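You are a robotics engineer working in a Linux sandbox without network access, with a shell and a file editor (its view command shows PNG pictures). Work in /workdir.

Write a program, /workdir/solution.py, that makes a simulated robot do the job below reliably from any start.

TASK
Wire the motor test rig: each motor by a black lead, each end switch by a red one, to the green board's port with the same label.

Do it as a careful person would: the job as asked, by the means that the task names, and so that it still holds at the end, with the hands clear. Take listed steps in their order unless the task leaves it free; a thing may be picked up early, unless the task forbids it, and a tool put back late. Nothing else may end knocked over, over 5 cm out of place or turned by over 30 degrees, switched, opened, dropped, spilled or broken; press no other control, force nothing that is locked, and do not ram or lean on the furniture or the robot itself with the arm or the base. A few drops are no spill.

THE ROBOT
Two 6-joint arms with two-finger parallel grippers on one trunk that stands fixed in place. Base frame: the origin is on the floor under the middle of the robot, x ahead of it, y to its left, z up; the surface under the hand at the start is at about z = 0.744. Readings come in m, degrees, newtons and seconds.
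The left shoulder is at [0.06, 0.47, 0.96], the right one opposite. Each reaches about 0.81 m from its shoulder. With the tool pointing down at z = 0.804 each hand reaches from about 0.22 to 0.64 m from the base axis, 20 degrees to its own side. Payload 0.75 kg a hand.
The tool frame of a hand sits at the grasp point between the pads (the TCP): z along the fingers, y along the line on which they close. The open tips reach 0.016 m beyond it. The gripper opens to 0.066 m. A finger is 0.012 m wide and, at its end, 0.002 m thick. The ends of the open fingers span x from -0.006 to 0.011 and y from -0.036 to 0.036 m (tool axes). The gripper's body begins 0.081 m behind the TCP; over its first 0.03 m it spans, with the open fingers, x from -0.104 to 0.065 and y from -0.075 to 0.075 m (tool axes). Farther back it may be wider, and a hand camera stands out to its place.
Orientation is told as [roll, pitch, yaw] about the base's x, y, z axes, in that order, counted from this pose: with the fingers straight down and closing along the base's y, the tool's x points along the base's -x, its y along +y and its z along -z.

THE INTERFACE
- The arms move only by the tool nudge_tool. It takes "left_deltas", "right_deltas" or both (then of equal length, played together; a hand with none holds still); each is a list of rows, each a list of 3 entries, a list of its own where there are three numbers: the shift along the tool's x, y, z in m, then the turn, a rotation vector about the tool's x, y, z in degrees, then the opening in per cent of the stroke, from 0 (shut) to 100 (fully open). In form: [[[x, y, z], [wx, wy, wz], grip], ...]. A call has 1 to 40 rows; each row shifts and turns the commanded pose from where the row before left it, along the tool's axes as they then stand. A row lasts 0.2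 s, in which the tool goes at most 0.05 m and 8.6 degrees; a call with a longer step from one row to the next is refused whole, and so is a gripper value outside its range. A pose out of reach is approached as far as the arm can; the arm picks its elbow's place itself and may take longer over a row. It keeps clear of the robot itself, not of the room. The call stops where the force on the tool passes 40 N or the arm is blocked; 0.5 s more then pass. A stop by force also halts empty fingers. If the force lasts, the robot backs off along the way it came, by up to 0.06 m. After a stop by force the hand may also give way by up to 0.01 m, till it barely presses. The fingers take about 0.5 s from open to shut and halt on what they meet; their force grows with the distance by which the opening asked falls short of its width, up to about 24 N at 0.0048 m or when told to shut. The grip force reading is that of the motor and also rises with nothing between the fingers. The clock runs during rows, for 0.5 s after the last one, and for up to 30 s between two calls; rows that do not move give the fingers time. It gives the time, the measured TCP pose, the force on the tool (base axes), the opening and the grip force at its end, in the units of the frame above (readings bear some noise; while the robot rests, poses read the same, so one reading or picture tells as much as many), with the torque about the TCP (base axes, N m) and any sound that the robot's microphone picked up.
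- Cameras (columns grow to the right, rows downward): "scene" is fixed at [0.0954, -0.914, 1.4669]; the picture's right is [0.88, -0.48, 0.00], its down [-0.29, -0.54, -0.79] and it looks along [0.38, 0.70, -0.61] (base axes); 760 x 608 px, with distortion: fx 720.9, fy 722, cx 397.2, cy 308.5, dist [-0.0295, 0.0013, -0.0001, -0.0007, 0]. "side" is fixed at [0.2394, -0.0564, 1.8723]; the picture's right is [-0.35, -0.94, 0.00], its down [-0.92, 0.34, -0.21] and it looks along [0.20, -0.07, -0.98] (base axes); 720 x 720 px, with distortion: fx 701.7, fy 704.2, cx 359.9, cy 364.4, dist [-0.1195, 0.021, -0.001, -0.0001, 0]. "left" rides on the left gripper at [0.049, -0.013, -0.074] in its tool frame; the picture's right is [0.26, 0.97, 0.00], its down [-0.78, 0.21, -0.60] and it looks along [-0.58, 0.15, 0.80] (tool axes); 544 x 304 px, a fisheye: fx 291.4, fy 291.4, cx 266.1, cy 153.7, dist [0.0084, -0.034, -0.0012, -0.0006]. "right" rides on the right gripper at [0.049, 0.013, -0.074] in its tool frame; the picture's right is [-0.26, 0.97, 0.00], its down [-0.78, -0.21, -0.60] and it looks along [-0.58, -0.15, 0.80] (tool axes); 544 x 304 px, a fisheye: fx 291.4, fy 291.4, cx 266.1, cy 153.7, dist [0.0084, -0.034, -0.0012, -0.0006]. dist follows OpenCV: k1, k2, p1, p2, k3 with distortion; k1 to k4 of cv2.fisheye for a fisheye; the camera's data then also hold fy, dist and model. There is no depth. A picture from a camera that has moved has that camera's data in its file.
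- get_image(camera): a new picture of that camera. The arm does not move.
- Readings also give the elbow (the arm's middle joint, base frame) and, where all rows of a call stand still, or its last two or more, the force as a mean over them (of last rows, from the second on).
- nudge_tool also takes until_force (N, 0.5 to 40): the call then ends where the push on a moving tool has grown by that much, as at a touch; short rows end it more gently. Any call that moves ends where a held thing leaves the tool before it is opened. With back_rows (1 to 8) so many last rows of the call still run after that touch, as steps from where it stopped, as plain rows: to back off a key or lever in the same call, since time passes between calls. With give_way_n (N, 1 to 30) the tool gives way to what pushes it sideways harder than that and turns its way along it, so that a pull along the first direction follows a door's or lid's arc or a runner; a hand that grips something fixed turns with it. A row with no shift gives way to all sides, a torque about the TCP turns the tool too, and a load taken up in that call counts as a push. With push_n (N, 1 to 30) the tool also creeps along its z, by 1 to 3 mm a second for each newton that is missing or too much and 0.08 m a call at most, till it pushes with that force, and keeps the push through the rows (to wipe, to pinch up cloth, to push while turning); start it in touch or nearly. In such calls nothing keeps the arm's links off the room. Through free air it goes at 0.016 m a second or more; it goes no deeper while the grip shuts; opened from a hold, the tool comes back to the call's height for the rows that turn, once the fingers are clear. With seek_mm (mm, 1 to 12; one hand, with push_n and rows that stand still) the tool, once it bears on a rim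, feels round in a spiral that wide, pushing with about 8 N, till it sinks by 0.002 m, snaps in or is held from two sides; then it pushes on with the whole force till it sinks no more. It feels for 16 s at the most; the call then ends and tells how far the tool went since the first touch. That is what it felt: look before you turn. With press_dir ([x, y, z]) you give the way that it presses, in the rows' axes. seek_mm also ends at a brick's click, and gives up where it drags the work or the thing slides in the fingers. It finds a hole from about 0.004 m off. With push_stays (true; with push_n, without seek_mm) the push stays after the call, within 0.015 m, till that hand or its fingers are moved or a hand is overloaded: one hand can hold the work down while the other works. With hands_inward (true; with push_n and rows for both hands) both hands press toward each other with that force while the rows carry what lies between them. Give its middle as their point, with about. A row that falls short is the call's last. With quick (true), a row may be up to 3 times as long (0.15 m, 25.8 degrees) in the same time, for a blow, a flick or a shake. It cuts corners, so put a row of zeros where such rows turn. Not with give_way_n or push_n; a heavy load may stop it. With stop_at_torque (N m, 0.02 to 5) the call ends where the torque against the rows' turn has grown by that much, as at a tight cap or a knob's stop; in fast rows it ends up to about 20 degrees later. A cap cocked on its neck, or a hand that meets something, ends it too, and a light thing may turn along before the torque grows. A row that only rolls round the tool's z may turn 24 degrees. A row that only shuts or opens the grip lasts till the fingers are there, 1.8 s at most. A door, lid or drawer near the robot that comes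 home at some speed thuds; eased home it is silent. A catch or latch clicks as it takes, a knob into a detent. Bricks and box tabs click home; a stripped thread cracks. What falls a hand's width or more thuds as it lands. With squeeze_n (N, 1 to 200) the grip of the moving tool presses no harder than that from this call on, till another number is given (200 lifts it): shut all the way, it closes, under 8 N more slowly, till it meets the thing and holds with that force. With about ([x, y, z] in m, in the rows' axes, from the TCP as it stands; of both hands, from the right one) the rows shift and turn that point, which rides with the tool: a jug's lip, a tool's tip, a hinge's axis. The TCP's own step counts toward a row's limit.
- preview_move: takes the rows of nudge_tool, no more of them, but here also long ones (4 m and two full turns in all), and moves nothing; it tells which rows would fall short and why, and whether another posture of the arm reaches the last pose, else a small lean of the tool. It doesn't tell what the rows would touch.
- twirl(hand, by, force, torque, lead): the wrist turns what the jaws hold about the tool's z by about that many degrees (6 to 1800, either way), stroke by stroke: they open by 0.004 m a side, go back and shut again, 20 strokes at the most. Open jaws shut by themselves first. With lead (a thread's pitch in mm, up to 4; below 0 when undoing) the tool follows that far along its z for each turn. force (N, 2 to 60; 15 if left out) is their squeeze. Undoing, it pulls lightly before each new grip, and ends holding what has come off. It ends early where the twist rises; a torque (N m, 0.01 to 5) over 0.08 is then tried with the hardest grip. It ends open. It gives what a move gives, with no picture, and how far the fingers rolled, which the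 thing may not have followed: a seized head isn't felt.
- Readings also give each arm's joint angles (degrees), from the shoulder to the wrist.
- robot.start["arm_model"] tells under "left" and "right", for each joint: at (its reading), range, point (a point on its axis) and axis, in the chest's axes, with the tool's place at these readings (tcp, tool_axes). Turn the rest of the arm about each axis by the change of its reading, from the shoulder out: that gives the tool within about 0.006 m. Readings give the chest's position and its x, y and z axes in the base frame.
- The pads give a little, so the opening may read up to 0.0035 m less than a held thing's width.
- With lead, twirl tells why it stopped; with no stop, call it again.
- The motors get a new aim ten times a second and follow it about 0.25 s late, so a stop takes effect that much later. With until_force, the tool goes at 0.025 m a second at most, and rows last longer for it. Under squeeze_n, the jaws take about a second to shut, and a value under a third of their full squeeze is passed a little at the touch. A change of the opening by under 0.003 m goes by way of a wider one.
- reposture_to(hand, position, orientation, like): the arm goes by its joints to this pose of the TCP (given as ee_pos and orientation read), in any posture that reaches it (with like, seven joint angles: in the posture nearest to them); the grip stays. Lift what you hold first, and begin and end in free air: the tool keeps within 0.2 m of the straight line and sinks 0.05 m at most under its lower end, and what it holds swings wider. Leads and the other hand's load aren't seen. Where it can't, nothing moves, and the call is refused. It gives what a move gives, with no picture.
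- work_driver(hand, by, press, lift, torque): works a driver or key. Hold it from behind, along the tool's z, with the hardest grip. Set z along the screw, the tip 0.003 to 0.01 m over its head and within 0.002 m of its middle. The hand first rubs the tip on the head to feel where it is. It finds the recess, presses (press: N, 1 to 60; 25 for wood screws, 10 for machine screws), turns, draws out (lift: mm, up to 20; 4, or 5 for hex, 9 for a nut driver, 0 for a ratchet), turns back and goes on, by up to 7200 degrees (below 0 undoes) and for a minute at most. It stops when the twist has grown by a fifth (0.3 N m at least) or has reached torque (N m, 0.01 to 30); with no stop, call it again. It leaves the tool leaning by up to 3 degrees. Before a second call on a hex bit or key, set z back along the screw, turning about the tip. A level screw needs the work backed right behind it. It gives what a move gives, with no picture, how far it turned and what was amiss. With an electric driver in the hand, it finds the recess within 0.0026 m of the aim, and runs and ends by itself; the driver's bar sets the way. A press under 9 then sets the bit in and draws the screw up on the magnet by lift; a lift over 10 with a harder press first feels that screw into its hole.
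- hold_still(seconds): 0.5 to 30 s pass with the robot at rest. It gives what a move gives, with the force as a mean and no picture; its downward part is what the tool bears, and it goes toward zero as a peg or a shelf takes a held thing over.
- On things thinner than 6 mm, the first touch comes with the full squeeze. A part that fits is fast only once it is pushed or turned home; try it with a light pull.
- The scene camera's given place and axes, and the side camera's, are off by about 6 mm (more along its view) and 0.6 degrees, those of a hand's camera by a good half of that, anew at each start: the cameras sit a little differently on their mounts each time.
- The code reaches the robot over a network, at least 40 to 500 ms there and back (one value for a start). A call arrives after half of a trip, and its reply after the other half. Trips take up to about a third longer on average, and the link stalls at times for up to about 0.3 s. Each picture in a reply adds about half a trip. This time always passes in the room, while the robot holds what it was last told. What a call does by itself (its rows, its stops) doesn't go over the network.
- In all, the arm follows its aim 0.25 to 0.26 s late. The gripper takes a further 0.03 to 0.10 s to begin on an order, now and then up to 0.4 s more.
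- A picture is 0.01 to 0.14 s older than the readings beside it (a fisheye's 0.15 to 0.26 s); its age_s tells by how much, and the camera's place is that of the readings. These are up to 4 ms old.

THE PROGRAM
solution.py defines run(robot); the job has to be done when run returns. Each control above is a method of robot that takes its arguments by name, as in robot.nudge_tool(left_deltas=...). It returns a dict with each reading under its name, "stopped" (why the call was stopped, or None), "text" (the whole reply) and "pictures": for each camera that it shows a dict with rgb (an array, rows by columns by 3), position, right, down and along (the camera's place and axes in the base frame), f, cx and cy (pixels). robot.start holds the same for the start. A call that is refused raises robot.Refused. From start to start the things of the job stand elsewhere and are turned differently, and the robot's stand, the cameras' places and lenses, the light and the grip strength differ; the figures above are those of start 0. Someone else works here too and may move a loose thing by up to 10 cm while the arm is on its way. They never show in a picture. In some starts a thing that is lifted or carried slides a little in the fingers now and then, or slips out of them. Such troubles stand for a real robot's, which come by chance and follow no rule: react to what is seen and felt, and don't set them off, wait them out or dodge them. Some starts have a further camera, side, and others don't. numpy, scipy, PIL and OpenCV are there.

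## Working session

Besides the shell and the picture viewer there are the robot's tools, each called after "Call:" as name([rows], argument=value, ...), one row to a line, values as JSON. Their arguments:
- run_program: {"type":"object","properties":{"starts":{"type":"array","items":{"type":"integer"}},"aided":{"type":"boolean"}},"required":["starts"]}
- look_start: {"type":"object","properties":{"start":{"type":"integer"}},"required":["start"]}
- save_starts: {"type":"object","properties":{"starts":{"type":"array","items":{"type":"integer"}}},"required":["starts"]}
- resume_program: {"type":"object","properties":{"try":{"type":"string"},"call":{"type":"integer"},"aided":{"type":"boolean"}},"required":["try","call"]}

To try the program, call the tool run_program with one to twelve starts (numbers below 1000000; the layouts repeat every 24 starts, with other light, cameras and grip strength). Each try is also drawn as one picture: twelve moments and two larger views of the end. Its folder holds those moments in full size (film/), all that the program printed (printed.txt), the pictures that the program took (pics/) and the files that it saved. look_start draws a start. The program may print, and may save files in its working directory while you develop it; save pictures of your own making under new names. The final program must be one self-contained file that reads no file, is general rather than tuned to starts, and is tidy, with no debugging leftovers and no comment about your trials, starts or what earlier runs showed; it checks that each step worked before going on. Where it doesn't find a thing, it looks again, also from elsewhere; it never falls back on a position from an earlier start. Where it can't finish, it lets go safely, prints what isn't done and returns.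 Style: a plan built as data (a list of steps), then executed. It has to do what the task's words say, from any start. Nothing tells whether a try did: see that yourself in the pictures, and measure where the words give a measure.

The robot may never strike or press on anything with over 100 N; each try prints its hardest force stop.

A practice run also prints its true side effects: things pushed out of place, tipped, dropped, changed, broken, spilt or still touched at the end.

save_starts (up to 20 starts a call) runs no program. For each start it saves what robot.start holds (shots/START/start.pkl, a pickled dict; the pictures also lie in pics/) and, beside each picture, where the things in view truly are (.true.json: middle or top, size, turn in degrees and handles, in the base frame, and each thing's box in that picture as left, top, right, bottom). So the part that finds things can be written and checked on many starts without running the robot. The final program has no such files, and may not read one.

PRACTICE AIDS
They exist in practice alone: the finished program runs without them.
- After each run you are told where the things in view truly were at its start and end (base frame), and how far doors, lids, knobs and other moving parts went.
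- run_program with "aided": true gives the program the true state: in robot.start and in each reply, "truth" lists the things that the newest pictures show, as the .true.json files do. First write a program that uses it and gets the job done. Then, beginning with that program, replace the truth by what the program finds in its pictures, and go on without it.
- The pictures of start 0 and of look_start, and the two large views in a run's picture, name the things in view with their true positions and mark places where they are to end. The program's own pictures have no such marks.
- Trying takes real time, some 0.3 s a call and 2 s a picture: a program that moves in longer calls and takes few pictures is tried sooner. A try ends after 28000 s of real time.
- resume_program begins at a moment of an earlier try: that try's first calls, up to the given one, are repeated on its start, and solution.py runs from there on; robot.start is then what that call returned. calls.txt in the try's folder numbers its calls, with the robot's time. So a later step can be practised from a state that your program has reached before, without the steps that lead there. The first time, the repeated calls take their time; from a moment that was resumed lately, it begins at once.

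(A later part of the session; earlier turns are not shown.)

```bash
cd /workdir && cat parts/p3_arm.py
```

```text
# ---------------------------------------------------------------- arms
SIDES = ("left", "right")
SHOULDERS = {"left": np.array([0.06, 0.47, 0.96]), "right": np.array([0.06, -0.47, 0.96])}
UPPER, FORE, HAND, LONGEST = 0.3059, 0.3, 0.2, 0.592
FLANGE = np.array([[0, 0, 1.0], [0, 1, 0], [-1, 0, 0]])
PINCH = np.array([0.004, 0.0, 0.016])
STROKE = 0.066

def joints_of(side, pose):
    w = pose.p - HAND * pose.R[:, 2] - SHOULDERS[side]
    d, azimuth = np.linalg.norm(w), np.degrees(np.arctan2(w[1], w[0]))
    rise = np.degrees(np.arcsin(w[2] / d))
    upper = rise + np.degrees(np.arccos(np.clip((UPPER ** 2 + d * d - FORE ** 2) / (2 * UPPER * d), -1, 1)))
    fore = rise - np.degrees(np.arccos(np.clip((FORE ** 2 + d * d - UPPER ** 2) / (2 * FORE * d), -1, 1)))
    M = (about(2, azimuth) @ about(1, -fore)).T @ pose.R @ FLANGE.T
    wrist = np.degrees([np.arctan2(M[1, 0], -M[2, 0]), np.arccos(np.clip(M[0, 0], -1, 1)), np.arctan2(M[0, 1], M[0, 2])])
    return np.r_[azimuth, -upper, upper - fore, wrist]

def pose_of(side, q):
    A = about(2, q[0]) @ about(1, q[1])
    B = A @ about(1, q[2])
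    R = B @ about(0, q[3]) @ about(1, q[4]) @ about(0, q[5]) @ FLANGE
    return Pose(R, SHOULDERS[side] + UPPER * A[:, 0] + FORE * B[:, 0] + HAND * R[:, 2])

def stretch(side, pose):
    return float(np.linalg.norm(pose.p - HAND * pose.R[:, 2] - SHOULDERS[side]))

def yaw_of(side, pose):
    """The hand's yaw, counted along the way that the wrist's range lets it turn from 0."""
    q = joints_of(side, pose)
    rough = q[0] - q[5] - q[3] * math.cos(math.radians(q[4]))
    return rough + wrapped(math.degrees(math.atan2(-pose.R[0, 1], pose.R[1, 1])) - rough)

def lags(q):
    """By how much the joints trail their aims after turning forwards and backwards; it grows with the weight they bear."""
    upper, fore = UPPER * math.cos(math.radians(q[1])), FORE * math.cos(math.radians(q[1] + q[2]))
    hand = (about(1, q[1] + q[2]) @ about(0, q[3]) @ about(1, q[4]))[0, 0]
    levers = np.array([0, upper + 0.7 * fore + 0.05 * hand, fore + 0.08 * hand, 0, 0, 0])
    sag, friction = levers * [0, -2.9, -1.9, 0, 0, 0], levers * [0, 1.48, 1.15, 0, 0, 0] + [0.27, 0.14, 0.14, 0.15, 0.12, 0.2]
    return np.array([sag + friction, sag - friction])

def rolled(side, pose, roll):
    """The pose, turned about the fingers till the wrist's last joint stands at this angle."""
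    return Pose(pose.R @ about(2, wrapped(roll - joints_of(side, pose)[5])), pose.p)

def drawn_in(side, aim, longest=LONGEST):
    """The aim, moved towards the shoulder where the arm would have to stretch too far."""
    wrist = aim.p - HAND * aim.R[:, 2] - SHOULDERS[side]
    return aim.shifted(-unit(wrist) * max(np.linalg.norm(wrist) - longest, 0))

@functools.lru_cache(64)
def arm_errors(side, *e):
    base = Pose().turned(about(0, e[6]) @ about(1, e[7]), SHOULDERS[side]).shifted(e[8:11])
    return base, np.array(e[:6]), Pose().turned(turn(np.radians(e[11:])), PINCH)

def finger_edges(opening):
    y, dark = opening / 2, -unit([1, 1, 1])
    one = np.vstack([edge((-0.0006, y, 0.016), (-0.0188, y + 0.005, -0.034), (0, -1, 0), dark, 25, 0.02),
                     edge((-0.0006, y, 0.016), (0.0089, y, 0.016), (0, -1, 0), dark, 8),
                     edge((0.0089, y + 0.0033, 0.016), (0.0169, y + 0.0204, -0.024), (0.7, 0.7, 0), dark, 25, 0.02)])
    return np.vstack([one, one * ([1, -1, 1] * 3 + [1, 1, 1])])

FINGER_PARTS = [np.array(part) / 1000 for part in (
    [(-0.6, 0, 16), (8.9, 0, 16), (8.9, 3.3, 16), (-0.6, 3.3, 16), (-24, 6.5, -48), (22, 6.5, -48), (22, 30, -48), (-24, 30, -48)],
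    [(x, y, z) for x, z in ((22, -40), (29, -46), (30, -56), (10, -62)) for y in (5, 33)],
    [(x, y, z) for x in (-30, 20) for y in (7, 45) for z in (-55, -62)])]


class Calibration:
    """A Kalman filter over the rig's place and the errors of both arms, fed by pictures of the rig.

    Each arm has six joint offsets, a tilt and a shift of its base, and a turn of its hand."""
    ARM = np.r_[0.7, 0.8, 0.8, 2.2, 2.2, 2.5, 0.7, 0.7, 0.002, 0.002, 0.002, 0.3, 0.3, 0.3]
    SLOTS = {"left": slice(3, 17), "right": slice(17, 31)}

    def __init__(self, x, y, yaw):
        self.scale = np.r_[0.012, 0.012, 1.0, self.ARM, self.ARM]
        self.x, self.P = np.r_[x, y, yaw, np.zeros(28)], np.diag(self.scale ** 2)

    def rig(self, x=None):
        x = self.x if x is None else x
        return Pose(about(2, x[2]), (x[0], x[1], TABLE_Z))

    def true(self, side, read, x=None):
        base, offsets, hand = arm_errors(side, *(self.x if x is None else x)[self.SLOTS[side]])
        return base @ pose_of(side, joints_of(side, read) + offsets) @ hand

    def joints(self, side, true):
        base, offsets, hand = arm_errors(side, *self.x[self.SLOTS[side]])
        return joints_of(side, base.inv @ true @ hand.inv) - offsets

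    def reaches(self, side, pose, twist=75):
        """Whether the arm takes this pose with elbow and wrist bent and the forearm twisted by no more than so much."""
        if not 0.15 < stretch(side, pose) < 0.603:
            return False
        q = self.joints(side, pose)
        return q[2] > 27 and abs(q[3]) < twist and 11 < q[4] < 120 and abs(q[5]) < 166

    def observe(self, side, read, view, learn=True):
        """Fits the rig in a hand's picture; gives the fit, or None where the rig isn't made out."""
        rig, centre, J = self.rig(), view.tool(PINCH), np.zeros((6, len(self.x)))
        for i in np.r_[0:3, self.SLOTS[side]]:
            x = self.x + 0.01 * self.scale[i] * np.eye(len(self.x))[i]
            change = view.tool @ self.true(side, read, x).inv @ self.rig(x) @ rig.inv
            J[:, i] = np.r_[change(centre) - centre, rotvec(change.R)] / (0.01 * self.scale[i])
        S = J @ self.P @ J.T + spread(0.0008, 0.25)
        unsure = np.sqrt(np.trace(S[:3, :3])) > 0.005
        guesses = [np.zeros(6)] + (list(np.random.default_rng(0).normal(size=(12, 6)) @ np.linalg.cholesky(S).T) if unsure else [])
        best = None
        for guess in guesses:
            fit = Fit([view], rig_model, rig, S, (20, 14, 10, 8, 5, 3, 2, 2) if unsure else (8, 6, 4, 3, 2, 2), centre, guess)
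            best = fit if best is None or fit.count > best.count else best
            if best.share > 0.85:
                break
        if best.share < 0.55 or best.count < (150 if unsure else 25) or best.strain > 60:
            return None
        if learn:
            gain = self.P @ J.T @ np.linalg.inv(S)
            self.x, self.P = self.x + gain @ best.moved, self.P - gain @ (S - best.covariance) @ gain.T
        return best


class Arm:
    """One arm with its camera. Poses are true ones; only aim and read are in the motors' terms."""
    def __init__(self, robot, side, calibration):
        self.robot, self.side, self.calibration, self.heard = robot, side, calibration, ""
        self.note(robot.start)
        self.aim, self.adrift, self.hindrance, self.grip = self.read, True, None, 100.0
        self.slack, self.rise = np.zeros((2, 6)), 0.0007
        s = 1 if side == "right" else -1
        u, _, v = np.linalg.svd(np.array([[-0.2553 * s, -0.777, -0.5755], [0.9669, -0.205 * s, -0.152 * s], [0, -0.595, 0.8036]]))
        self.told_mount = self.mount = Pose(u @ v, (0.049, 0.013 * s, -0.074))

    def note(self, reply):
        self.reply, self.heard = reply, self.heard + str(reply.get("heard") or "")
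        R = Rotation.from_euler("xyz", reply[self.side + "_orientation"], degrees=True).as_matrix() @ DOWN
        self.read = Pose(R, reply[self.side + "_ee_pos"])
        self.opening, self.force = reply[self.side + "_opening"], np.array(reply[self.side + "_wrist_force"])

    @property
    def pose(self):
        return self.calibration.true(self.side, self.read)

    @property
    def goal(self):
        return self.calibration.true(self.side, self.aim)

    def look(self, learn=True):
        """A picture, placed by the rig where that shows."""
        view = View(self.robot.get_image(camera=self.side)["pictures"][self.side])
        self.read = view.pose @ self.told_mount.inv
        view.pose, view.fingers = self.mount, np.zeros(view.blocked.shape, np.uint8)
        for s in (1, -1):
            for part in FINGER_PARTS:
                P = (part + [0, self.opening / 2, 0]) * [1, s, 1]
                P = np.vstack([(P[:, None] * k + P * (1 - k)).reshape(-1, 3) for k in (0.25, 0.5)])
                cv2.fillConvexPoly(view.fingers, cv2.convexHull(np.round(view.project(P)).astype(np.int32)), 1)
        view.blocked = np.maximum(view.rim, cv2.dilate(view.fingers, np.ones((5, 5))))
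        view.tool = self.pose
        view.pose = view.tool @ self.mount
        view.rig = self.calibration.observe(self.side, self.read, view, learn)
        if view.rig:
            view.tool = self.calibration.rig() @ view.rig.pose.inv @ view.tool
            view.pose = view.tool @ self.mount
        return view

    def find_mount(self, picture):
        """Finds the camera's place on the hand from the open fingers."""
        view, edges = View(picture), finger_edges(self.opening)
        view.pose = self.told_mount
        fit = Fit([view], lambda eye: edges, Pose(), spread(0.003, 0.25), (20, 20, 14, 10, 8, 5, 3, 2, 2), view.pose.p)
        if fit.share > 0.75:
            self.mount = fit.pose.inv @ view.pose
        return fit

    def send(self, aims, **options):
        """Plays one row for each aim; tells whether the arm has followed them."""
        for i in range(0, len(aims), 40):
            poses = [self.aim] + aims[i:i + 40]
            steps = [a.inv @ b for a, b in zip(poses, poses[1:])]
            rows = [[s.p.round(7).tolist(), np.degrees(rotvec(s.R)).round(5).tolist(), self.grip] for s in steps]
            self.note(self.robot.nudge_tool(**{self.side + "_deltas": rows}, **options))
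            short = "out of reach" in self.reply["text"] or np.linalg.norm(poses[-1].p - self.read.p) > 0.07
            self.aim, self.hindrance = poses[-1], self.reply["stopped"] or short and "the arm falls short"
            if self.hindrance or "push_n" in options:
                self.aim, self.adrift = self.read, True
                return not self.hindrance
        return True

    def aim_for(self, q):
        return pose_of(self.side, q + lags(q).mean(0))

    def anchor(self):
        """After a push or a stop the motors' aim is unknown: sets it anew, in free air."""
        for _ in range(4):
            if not self.adrift:
                return
            aim = drawn_in(self.side, self.aim_for(joints_of(self.side, self.read)))
            try:
                self.note(self.robot.reposture_to(
                    hand=self.side, position=aim.p.tolist(), like=self.reply[self.side + "_joint angles"],
                    orientation=Rotation.from_matrix(aim.R @ DOWN).as_euler("xyz", degrees=True).tolist()))
                self.aim, self.adrift = aim, False
            except self.robot.Refused:
                self.shift(0.02 * UP + 0.01 * unit(SHOULDERS[self.side] - self.read.p))

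    def between(self, a, b, count):
        """Poses from a to b along a straight line, the wrist rolling within its range."""
        shares = np.arange(1, count + 1) / count
        poses = [Pose(a.R @ turn(s * rotvec(a.R.T @ b.R)), a.p + s * (b.p - a.p)) for s in shares]
        first, last = joints_of(self.side, a)[5], joints_of(self.side, b)[5]
        if abs(last - first) > 60:
            swing = unit(cross(a.R[:, 2], b.R[:, 2])) * np.radians(angle(a.R[:, 2], b.R[:, 2]))
            for i, s in enumerate(shares):
                poses[i] = rolled(self.side, Pose(turn(s * swing) @ a.R, poses[i].p), first + s * (last - first))
        return poses

    def path(self, aims, step, sweep, rest=0):
        """The rows' aims from the first of these through the others, none longer or turning farther than so much."""
        path = aims[:1]
        for aim in aims[1:]:
            aim = drawn_in(self.side, aim)
            count = max(1, int(np.ceil(np.linalg.norm(aim.p - path[-1].p) / step)))
            while True:
                poses = [drawn_in(self.side, pose) for pose in self.between(path[-1], aim, count)]
                steps = [a.inv @ b for a, b in zip(path[-1:] + poses, poses)]
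                excess = max(max(np.degrees(np.linalg.norm(rotvec(s.R))) / sweep, np.linalg.norm(s.p) / 0.048) for s in steps)
                if excess <= 1 or count > 120:
                    break
                count = max(count + 1, int(count * excess))
            path += poses
        return path[1:] + path[-1:] * rest

    def drive(self, aims, step=0.04, sweep=8.0, rest=0, gap=None, **options):
        if gap is not None:
            self.grip = float(np.clip(100 * gap / STROKE, 0, 100))
        return self.send(self.path([self.aim] + aims, step, sweep, rest), **options)

    def go(self, *goals, **options):
        return self.drive([self.aim_for(self.calibration.joints(self.side, goal)) for goal in goals], **options)

    def shift(self, *shifts, **options):
        """Moves the aim by these steps in the base's axes."""
        return self.drive([self.aim.shifted(s) for s in np.cumsum(shifts, 0)], **options)

    def settle(self, *goals, within=0.0015, tries=4, point=PINCH, step=0.012, free=True):
        """Brings the hand through the goals to the last, aiming each joint past them by its friction, which it learns in free air."""
        self.slack *= 0.7 if free else 1
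        for goal in goals + goals[-1:] * (tries - 1):
            want, now = self.calibration.joints(self.side, goal), joints_of(self.side, self.read)
            slack, way = lags(want) + self.slack, np.where(np.abs(want - now) > 0.09, np.sign(want - now), 0)
            lead = np.where(way == 0, slack.mean(0), np.where(way > 0, *slack))
            aim = np.where(way == 0, now, want) + lead
            taut = self.path([self.aim, pose_of(self.side, now + lead)], 0.02, 6)
            if not self.send(taut + self.path([taut[-1], pose_of(self.side, aim)], step, 4, rest=1)):
                return False
            reached = joints_of(self.side, self.read)
            stuck = (reached - now) * way < 0.05
            for row, sign in enumerate((1, -1) if free else ()):
                self.slack[row] += (way == sign) * np.where(stuck, 0.15 * sign, 0.4 * (aim - reached - slack[row]))
            self.slack = np.clip(self.slack, -0.45, 0.45)
            if goal is goals[-1] and np.all(np.abs(self.pose(point) - goal(point)) < within):
                break
        return True
```

```bash
cd /workdir && cat parts/p4_find.py
```

```text
# ---------------------------------------------------------------- finding things
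def plane_grid(x0, x1, y0, y1, z, step):
    x, y = np.meshgrid(np.arange(x0, x1, step), np.arange(y0, y1, step), indexing="ij")
    return np.stack([x, y, np.full_like(x, z)], -1)


def locate_rig(views):
    """Seeks a wooden plank with a green middle on the table; gives x, y, yaw and a score."""
    step, half = 0.004, np.array([0.2, 0.4])
    grid = plane_grid(-0.05, 0.9, -1.1, 1.1, TABLE_Z + 0.012, step)
    maps, weight = np.zeros(grid.shape[:2] + (2,), np.float32), np.ones(grid.shape[:2], np.float32)
    for view in views:
        u = view.project(grid)
        r, g, b = np.moveaxis(view.sample(u), -1, 0)
        total = r + g + b + 10
        wood = np.clip(((r - b) / total - 0.13) / 0.05, -1, 1)
        green = np.clip(((g - np.maximum(r, b)) / total - 0.05) / 0.04, -1, 1)
        seen = view.shows(u) & ((total > 170) | (green > 0.5))
        maps += np.stack([wood, green], -1) * seen[..., None]
        weight += seen
    maps /= weight[..., None]
    best = (0, 0, 0, -1)
    for yaw in np.arange(-30, 30.1, 1.5):
        x, y, _ = np.moveaxis(np.abs(plane_grid(-half[0], half[0], -half[1], half[1], 0, step) @ about(2, yaw)), -1, 0)
        within = lambda a, b: ((x < a) & (y < b)).astype(np.float32)
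        board, plank = within(0.067, 0.095), within(0.08, 0.33)
        template = np.stack([2 * plank - within(0.11, 0.36) - 2 * board, 2 * board - within(0.09, 0.125)], -1)
        scores = cv2.matchTemplate(maps, template, cv2.TM_CCORR) / np.abs(template).sum()
        i, j = np.unravel_index(scores.argmax(), scores.shape)
        if scores[i, j] > best[3]:
            best = (*(grid[i, j, :2] + half), yaw, scores[i, j])
    return best


def label_hue(views, rig, label):
    """The hue of a label, as a point on the unit circle."""
    x, y, z, a, b = label
    points, total = plane_grid(x - 0.35 * a, x + 0.35 * a, y - 0.42 * b, y + 0.42 * b, z, 0.001).reshape(-1, 3), 0
    for view in views:
        u = view.project(rig(points))
        colours = view.sample(u)[view.shows(u) & unhidden(points + 0.001 * UP, rig.inv(view.pose.p))]
        total += np.sum(colours @ np.exp(2j * np.pi * np.arange(3) / 3))
    return total / (abs(total) + 1e-9)


def match_labels(views, rig):
    """The pairs of a part's port and the board's port whose labels agree; None where they aren't made out."""
    hues, links = np.array([label_hue(views, rig, label) for label in LABELS]), []
    for wide in (False, True):
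        ports = np.flatnonzero(WIDE == wide).tolist()
        board, parts = ports[:len(ports) // 2], ports[len(ports) // 2:]
        order = min(itertools.permutations(board), key=lambda order: np.abs(hues[parts] - hues[list(order)]).sum())
        links += zip(parts, order)
    return links if all(abs(hues[a]) > 0.5 and abs(hues[a] - hues[b]) < 0.4 for a, b in links) else None



def slot_lightness(view, rig, port):
    """How light a port's slot looks beside its rim, about 1 with a plug in it; None where the view doesn't tell."""
    half = 0.0057 if WIDE[port] else 0.0037
    slot = rig(PORTS[port] + plane_grid(-0.002, 0.0021, -half, half, 0, 0.001).reshape(-1, 3))
    rim = rig(PORTS[port] + [(x, y, 0) for x in (-0.0065, 0.0065) for y in np.linspace(-0.006, 0.006, 7)])
    if angle(view.pose.p - slot[0], UP) > 39 or not view.shows(view.project(np.vstack([slot, rim]))).all():
        return None
    slot, rim = (np.percentile(view.sample(view.project(points)).min(-1), (25, 75)) for points in (slot, rim))
    return slot[1] / rim[1] if rim[0] > 0.7 * rim[1] or slot[1] > 0.8 * rim[1] else None
```

```bash
cd /workdir && cat parts/p5_leads.py
```

```text
def find_wall(views, rig):
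    """How far beyond the rig's middle the table ends at the wall."""
    grid = plane_grid(0.12, 0.5, -0.45, 0.45, 0, 0.002)[:, ::5]
    steps = []
    for view in views:
        u = view.project(rig(grid))
        colour = np.where(view.shows(u)[..., None], np.log(view.sample(u) + 10), np.nan)
        hue = colour - colour.mean(-1, keepdims=True)
        steps.append(hue[6:] - hue[:-6])
    steps = np.concatenate(steps, 1)
    seen = np.isfinite(steps[..., 0])
    size = np.array([np.linalg.norm(np.median(s[ok], 0)) if ok.sum() > 20 else 0 for s, ok in zip(steps, seen)])
    size = np.convolve(size, np.ones(5) / 5, "same")
    return float(grid[size.argmax() + 3, 0, 0])


def cover_rig(view, rig, filled):
    """Marks where the picture shows the rig's parts and the plugs that are in their ports."""
    cover = np.zeros(view.blocked.shape, np.uint8)
    for x, y, z, a, b in list(SOLIDS[2:]) + [(*PORTS[i, :2], PORTS[i, 2] + BODY, 0.013, 0.019) for i in filled]:
        corners = [(x + i * a / 2, y + j * b / 2, h) for i in (-1, 1) for j in (-1, 1) for h in (PLANK_Z, z)]
        cv2.fillConvexPoly(cover, cv2.convexHull(np.round(view.project(rig(corners))).astype(np.int32)), 1)
    return cv2.dilate(cover, np.ones((3, 3))).astype(np.float32)


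class Plug:
    """A loose plug, with its lead's line and the plug or the port at the other end where these are known."""
    def __init__(self, pose, shape, score=0.0):
        self.pose, self.shape, self.score, self.wide = pose, shape, score, shape.wide
        self.mate, self.tether, self.lead = None, None, np.zeros((0, 3))

    @property
    def middle(self):
        return self.pose([0, 0, -BODY / 2])

    @property
    def root(self):
        return self.pose([0, 0, -BODY])

    @property
    def ends(self):
        return [self, self.mate] if self.mate else [self]

    @property
    def sure_lead(self):
        """The lead's line, or its first half where it couldn't be followed to its other end."""
        return self.lead if self.mate else self.lead[:len(self.lead) // 2 + 1]

    @property
    def line(self):
        """Points along the lead and its plugs."""
        tips = [end.pose([0, 0, NOSE]) for end in self.ends]
        return finely(np.vstack([tips[0], self.root, self.lead] + tips[1:]), 0.004)

    def meets(self, lead):
        _, y, z = self.pose.inv(finely(lead)).T
        return np.any((np.abs(y) < self.shape.width / 2 - 0.002) & (z > -BODY) & (z < 0.003))


def finely(line, step=0.001):
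    """Points at even steps along a line."""
    run = np.r_[0, np.cumsum(np.linalg.norm(np.diff(line, axis=0), axis=1))]
    return np.column_stack([np.interp(np.arange(0, run[-1], step), run, axis) for axis in line.T])


def gaps_between(line, other):
    """How far each point of a line is from another line, seen from above."""
    return np.linalg.norm(line[:, None, :2] - other[:, :2], axis=2).min(1)


def crossings(lead, other):
    """Where two leads meet, seen from above."""
    line, points = finely(lead), []
    gaps = gaps_between(line, finely(other))
    for _ in range(3):
        if gaps.min() < 0.002:
            points.append(np.r_[line[gaps.argmin(), :2], TABLE_Z + 0.005])
            gaps[np.linalg.norm((line - points[-1])[:, :2], axis=1) < 0.06] = 1
    return points


def break_in(view, lead, point):
    """How much a lead's look changes near a point: little where it lies on top, much where it is crossed."""
    line = finely(lead, 0.0005) * [1, 1, 0] + point[2] * UP
    at = np.linalg.norm(line - point, axis=1).argmin()
    part = np.arange(max(at - 56, 3), min(at + 57, len(line) - 3))
    s = (part - at) / 56
    smooth = np.polynomial.polynomial.polyval(s, np.polynomial.polynomial.polyfit(s, line[part], 2)).T
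    sideways, offsets = cross(unit(np.gradient(smooth, axis=0)), UP), np.arange(-40, 41) * 0.00025
    u = view.project(smooth[:, None] + offsets[:, None] * sideways[:, None])
    strip, shown = np.log(view.sample(u) + 10), view.shows(u[:, 40])
    if shown.mean() < 0.7:
        return np.nan
    band = np.clip((np.abs(np.arange(-11, 12)) - 7.0) / 1.5, -0.6, 1)
    likeness = cv2.filter2D(strip[..., 1], -1, (band - band.mean())[None])
    bends = np.array(list(itertools.product(range(-12, 13), range(-12, 13, 2), range(-8, 9, 2))))
    courses = np.round(40 + bends @ [s ** 0, s, s * s]).astype(int)
    rows = np.arange(len(s))
    course = courses[(likeness[rows, courses].mean(1) - 0.002 * np.abs(bends).sum(1)).argmax()]
    colour = cv2.blur(cv2.blur(strip, (5, 1))[rows, course], (1, 3))[shown]
    change = (colour - np.median(colour[np.abs(s[shown]) > 0.4], 0))[np.abs(s[shown]) < 0.5]
    return float(np.max(np.abs(change[:, 0] - change[:, 1]) + np.maximum(-change.mean(1), 0), initial=0))


class Survey:
    """The loose plugs and their leads, as some pictures of the table show them."""
    STEP, LENGTH = 0.008, {True: 0.336, False: 0.306}

    def __init__(self, views, rig, wall, filled):
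        self.views, self.rig, self.wall, self.plugs, self.close_views = views, rig, wall, [], []
        for view in views:
            view.cover = cover_rig(view, rig, filled)
            red, green = view.img[..., 0], view.img[..., 1]
            around = cv2.morphologyEx(green, cv2.MORPH_CLOSE, cv2.getStructuringElement(cv2.MORPH_ELLIPSE, (11, 11)))
            dark, ruddy = (around - green) / (around + 20), np.clip(((red - green) / (red + green + 10) - 0.1) / 0.08, 0, 1)
            view.leads = {True: dark * (1 - ruddy), False: dark * ruddy}
        points, white = self.whiteness()
        tried = np.zeros((0, 3))
        for _ in range(2):
            soft = cv2.GaussianBlur(white, (0, 0), 2.0)
            peaks = (soft > 0.13) & (soft == cv2.dilate(soft, np.ones((7, 7))))
            spots = points[peaks][np.argsort(-soft[peaks] * np.where(rig.inv(points[peaks])[:, 0] < 0.02, 0.5, 1))]
            spots = [spot for spot in spots if np.linalg.norm(tried - spot, axis=1).min(initial=1) > 0.003][:24]
            tried = np.vstack([tried] + spots)
            for plug in sorted(filter(None, map(self.plug_at, spots)), key=lambda plug: -plug.score):
                if plug.score > 0.64 and all(np.linalg.norm(plug.middle - other.middle) > 0.0115 for other in self.plugs):
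                    self.plugs.append(plug)
                    _, y, z = np.moveaxis(plug.pose.inv(points), -1, 0)
                    white[(np.abs(y) < plug.shape.width / 2 + 0.003) & (z > -BODY - 0.003) & (z < NOSE + 0.003)] = 0

    def whiteness(self):
        """A map of the table that shows where something solid is lighter than its ground."""
        grid = plane_grid(-0.14, self.wall - 0.005, -0.7, 0.7, 0.008, 0.002)
        grid[..., 2] += np.minimum(floor_height(grid), PLANK_Z)
        points, white = self.rig(grid), np.zeros(grid.shape[:2], np.float32)
        for view in self.views:
            u = view.project(points)
            shown = view.shows(u) & (np.linalg.norm(points - view.pose.p, axis=-1) < 0.6)
            if shown.any():
                light = view.sample(u).min(-1)
                ground = cv2.medianBlur(np.where(shown, light, np.median(light[shown])).astype(np.uint8), 35)
                ratio = np.clip(light / (ground + 1.0) - 1, 0, 0.6) * shown * (view.sample(u, view.cover) < 0.5)
                white = np.maximum(white, cv2.morphologyEx(ratio.astype(np.float32), cv2.MORPH_OPEN, cv2.getStructuringElement(cv2.MORPH_ELLIPSE, (5, 5))))
        return points, white

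    def lead_sign(self, points, wide):
        """From -1 where the pictures show no lead of that colour at the points to 1 where they do."""
        total, count = np.zeros(len(points)), np.zeros(len(points))
        for view in self.views:
            if view.shows(view.project(points[::max(len(points) // 60, 1)])).any():
                u, away = view.project(points), points - view.pose.p
                weight = view.shows(u) * (view.sample(u, view.cover) < 0.5) / np.einsum("ij,ij->i", away, away) ** 2
                total += weight * np.clip(view.sample(u, view.leads[wide]) / 0.2 - 1, -1, 1)
                count += weight
        return total / (count + 1)

    def best_views(self, point):
        star = np.array([(1, 0, 0), (-1, 0, 0), (0, 1, 0), (0, -1, 0), (0, 0, 0)])
        shares = [view.shows(view.project(point + 0.014 * star)).mean() - np.linalg.norm(point - view.pose.p) for view in self.views]
        return [self.views[i] for i in np.argsort(shares)[::-1][:2] if shares[i] > max(shares) - 0.15]

    def plug_at(self, spot):
        """The plug that explains a white spot best, or None."""
        views = self.best_views(spot)
        light = views[0].sample(views[0].project(spot + plane_grid(-0.002, 0.0021, -0.002, 0.0021, 0, 0.001))).min(-1)
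        if np.percentile(light, 10) < 0.65 * light.max():
            return None
        spot = np.r_[spot[:2], TABLE_Z + min(floor_height(self.rig.inv(spot)), BOARD_Z)]
        headings, guesses = np.radians(np.arange(0, 360, 10)), []
        tails = spot + 0.005 * UP - np.arange(0.015, 0.034, 0.002)[:, None] * np.array([lying(h)[:, 2] for h in headings])[:, None]
        shifts = plane_grid(-0.006, 0.0061, -0.006, 0.0061, 0, 0.0015).reshape(-1, 3)
        for wide in (True, False):
            signs = self.lead_sign(tails.reshape(-1, 3), wide).reshape(len(headings), -1).mean(1)
            leads = [i for i in np.argsort(-signs) if signs[i] > -0.6 and signs[i] >= max(signs[i - 1], signs[(i + 1) % 36])]
            for i, off, on_edge in itertools.product(leads[:4], (-0.3, 0, 0.3), {False, wide}):
                shape, R = SHAPES[wide, on_edge], lying(headings[i] + off)
                pose = Pose(R, spot + R @ [shape.thick / 2, 0, 0.008])
                scores = np.mean([edge_scores(view, shape, pose, shifts) for view in views], 0)
                guesses.append((scores.max(), shape, pose.shifted(shifts[scores.argmax()])))
        plugs = []
        for _, shape, pose in sorted(guesses, key=lambda guess: -guess[0])[:4]:
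            fit = Fit(views, shape, pose, spread([0.001, 0.002, 0.002], [10, 3, 3], pose.R), (3, 2, 2), pose([0, 0, -0.008]))
            stubs = [fit.pose([(-0.1 * s, bend * s, -BODY - s) for s in np.arange(0.004, 0.021, 0.002)]) for bend in np.arange(-0.3, 0.31, 0.1)]
            stub = self.lead_sign(np.vstack(stubs), shape.wide).reshape(len(stubs), -1).mean(1).max()
            top = np.median(views[0].sample(views[0].project(fit.pose(shape.top))), 0)
            plugs.append(Plug(fit.pose, shape, fit.score + 0.08 * stub - 0.03 * shape.on_edge - 2 * max(0.78 - top.min() / top.max(), 0)))
        return max(plugs, key=lambda plug: plug.score, default=None)

    def trace(self, plug, port=None):
        """Follows a plug's lead over its length, towards a port if one is given; gives ways and their scores."""
        length = self.LENGTH[plug.wide] - (self.STEP if port is None else 0.045)
        count = int(round(length / self.STEP))
        step, to_rig = length / count, self.rig.inv
        ways, heads, scores = to_rig(plug.root)[None, None], -(to_rig.R @ plug.pose.R[:, 2])[None], np.zeros(1)
        bends = np.array([(a, b) for a in (-0.36, -0.2, -0.08, 0, 0.08, 0.2, 0.36) for b in (-0.25, 0, 0.25)])
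        for left in step * np.arange(count)[::-1]:
            sides = unit(cross(heads, UP) + 1e-6)
            turned = unit(heads[:, None] + bends[:, :1] * sides[:, None] + bends[:, 1:] * cross(sides, heads)[:, None]).reshape(-1, 3)
            parent = np.repeat(np.arange(len(heads)), len(bends))
            last = ways[parent, -1]
            points = last + step * turned
            floor = np.minimum(floor_height(points), np.minimum(last[:, 2] + 0.002, BOARD_Z)) + LEAD_RADIUS
            points[:, 2] = np.maximum(points[:, 2], floor)
            turned = unit(points - last)
            aloft = np.minimum((points[:, 2] - floor) / 0.015, 1) * (0.5 if port is None or left > 0.22 else 0.05)
            gained = scores[parent] - aloft - 5 * np.sum((turned - heads[parent]) ** 2, 1)
            short = np.zeros(len(points))
            if port is not None:
                short = np.maximum(np.linalg.norm(points - PORTS[port] - (BODY + 0.035) * UP, axis=1) - 0.9 * left - 0.015, 0) / 0.003
            order = np.argsort(short - gained)
            _, first = np.unique(np.round(points[order] / [0.0015, 0.0015, 0.003]) @ [1, 1e3, 1e6], return_index=True)
            keep = order[first]
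            probes = self.rig(np.vstack([points[keep], (points[keep] + last[keep]) / 2]))
            gained[keep] += self.lead_sign(probes, plug.wide).reshape(2, -1).mean(0)
            keep = keep[np.argsort((short - gained)[keep])[:200]]
            ways, heads, scores = np.concatenate([ways[parent[keep]], points[keep, None]], 1), turned[keep], gained[keep]
        return self.rig(ways), heads @ self.rig.R.T, scores - short[keep]

    def pair(self, wide, tethers, bystanders):
        """Pairs the plugs of one kind by their leads, with each other and with the ports that hold a lead's one end.

        Each such port comes with the way along the rig that its lead should take. A plug that lies
        where one of another lead lay before is believed to hang on a port only if its lead shows well."""
        plugs = [plug for plug in self.plugs if plug.wide == wide]
        links, alone, ways = np.full((len(plugs),) * 2, -99.0), np.zeros(len(plugs)), {}
        for i, plug in enumerate(plugs):
            lines, heads, scores = self.trace(plug)
            alone[i], plug.lead = max(scores.max() / 2 - 6, 0), lines[scores.argmax()]
            for j, other in enumerate(plugs):
                miss = other.pose.inv(lines[:, -1]) + [0, 0, BODY + self.STEP]
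                closed = scores - np.linalg.norm(miss / [0.004, 0.002, 0.003], axis=1) - 10 * (1 - heads @ other.pose.R[:, 2])
                links[i, j], ways[i, j] = closed.max(), lines[closed.argmax()]
        both = 0.75 * np.maximum(links, links.T) + 0.25 * np.minimum(links, links.T)

        @functools.cache
        def match(rest):
            if not rest:
                return 0.0, []
            i, options = rest[0], []
            for j in rest:
                score, pairs = match(tuple(k for k in rest if k not in (i, j)))
                options.append((score + alone[i], pairs) if i == j else (score + both[i, j], pairs + [(i, j)]))
            return max(options)

        hung = {(port, None): (-7, None) for port in tethers}
        for port, (i, plug) in itertools.product(tethers, enumerate(plugs)):
            if np.linalg.norm(plug.root - self.rig(PORTS[port])) < self.LENGTH[wide] + 0.02:
                lines, _, scores = self.trace(plug, port)
                doubt = 12 * any(np.linalg.norm(plug.middle - spot) < 0.008 for spot in bystanders)
                doubt += 2 * (tethers[port] * (self.rig.inv(plug.middle)[1] - PORTS[port, 1]) < 0)
                hung[port, i] = max(scores.max() / 2, alone[i]) + 0.05 * scores.max() - doubt, lines[scores.argmax()]
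        choices = itertools.product(*([i for other, i in hung if other == port] for port in tethers))
        choices = [choice for choice in choices if all(i is None or choice.count(i) == 1 for i in choice)]
        rest = lambda choice: match(tuple(i for i in range(len(plugs)) if i not in choice))
        choice = max(choices, key=lambda choice: rest(choice)[0] + sum(hung[key][0] for key in zip(tethers, choice)))
        for port, i in zip(tethers, choice):
            if i is not None:
                plugs[i].tether, plugs[i].lead = port, hung[port, i][1]
        for pair in rest(choice)[1]:
            for i, j in (pair, pair[::-1]):
                plugs[i].mate, plugs[i].lead = plugs[j], ways[i, j] if links[i, j] >= links[j, i] else ways[j, i][::-1]

    def hanging_on(self, port):
        return next((plug for plug in self.plugs if plug.tether == port), None)

    def leads(self):
        """One plug of each lead that is loose at both ends."""
        return [plug for i, plug in enumerate(self.plugs) if plug.mate not in self.plugs[:i] and plug.tether is None]

    def covered(self, plug):
        """Whether a lead shows on the plug's top."""
        view, half = self.best_views(plug.middle)[0], plug.shape.width / 2 - 0.002
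        top = plane_grid(-half, half, -BODY + 0.003, -0.002, plug.shape.thick / 2, 0.001)[..., [2, 0, 1]]
        light = view.sample(view.project(plug.pose(top))).min(-1)
        return np.mean(light < 0.62 * np.percentile(light, 80)) > 0.08
```

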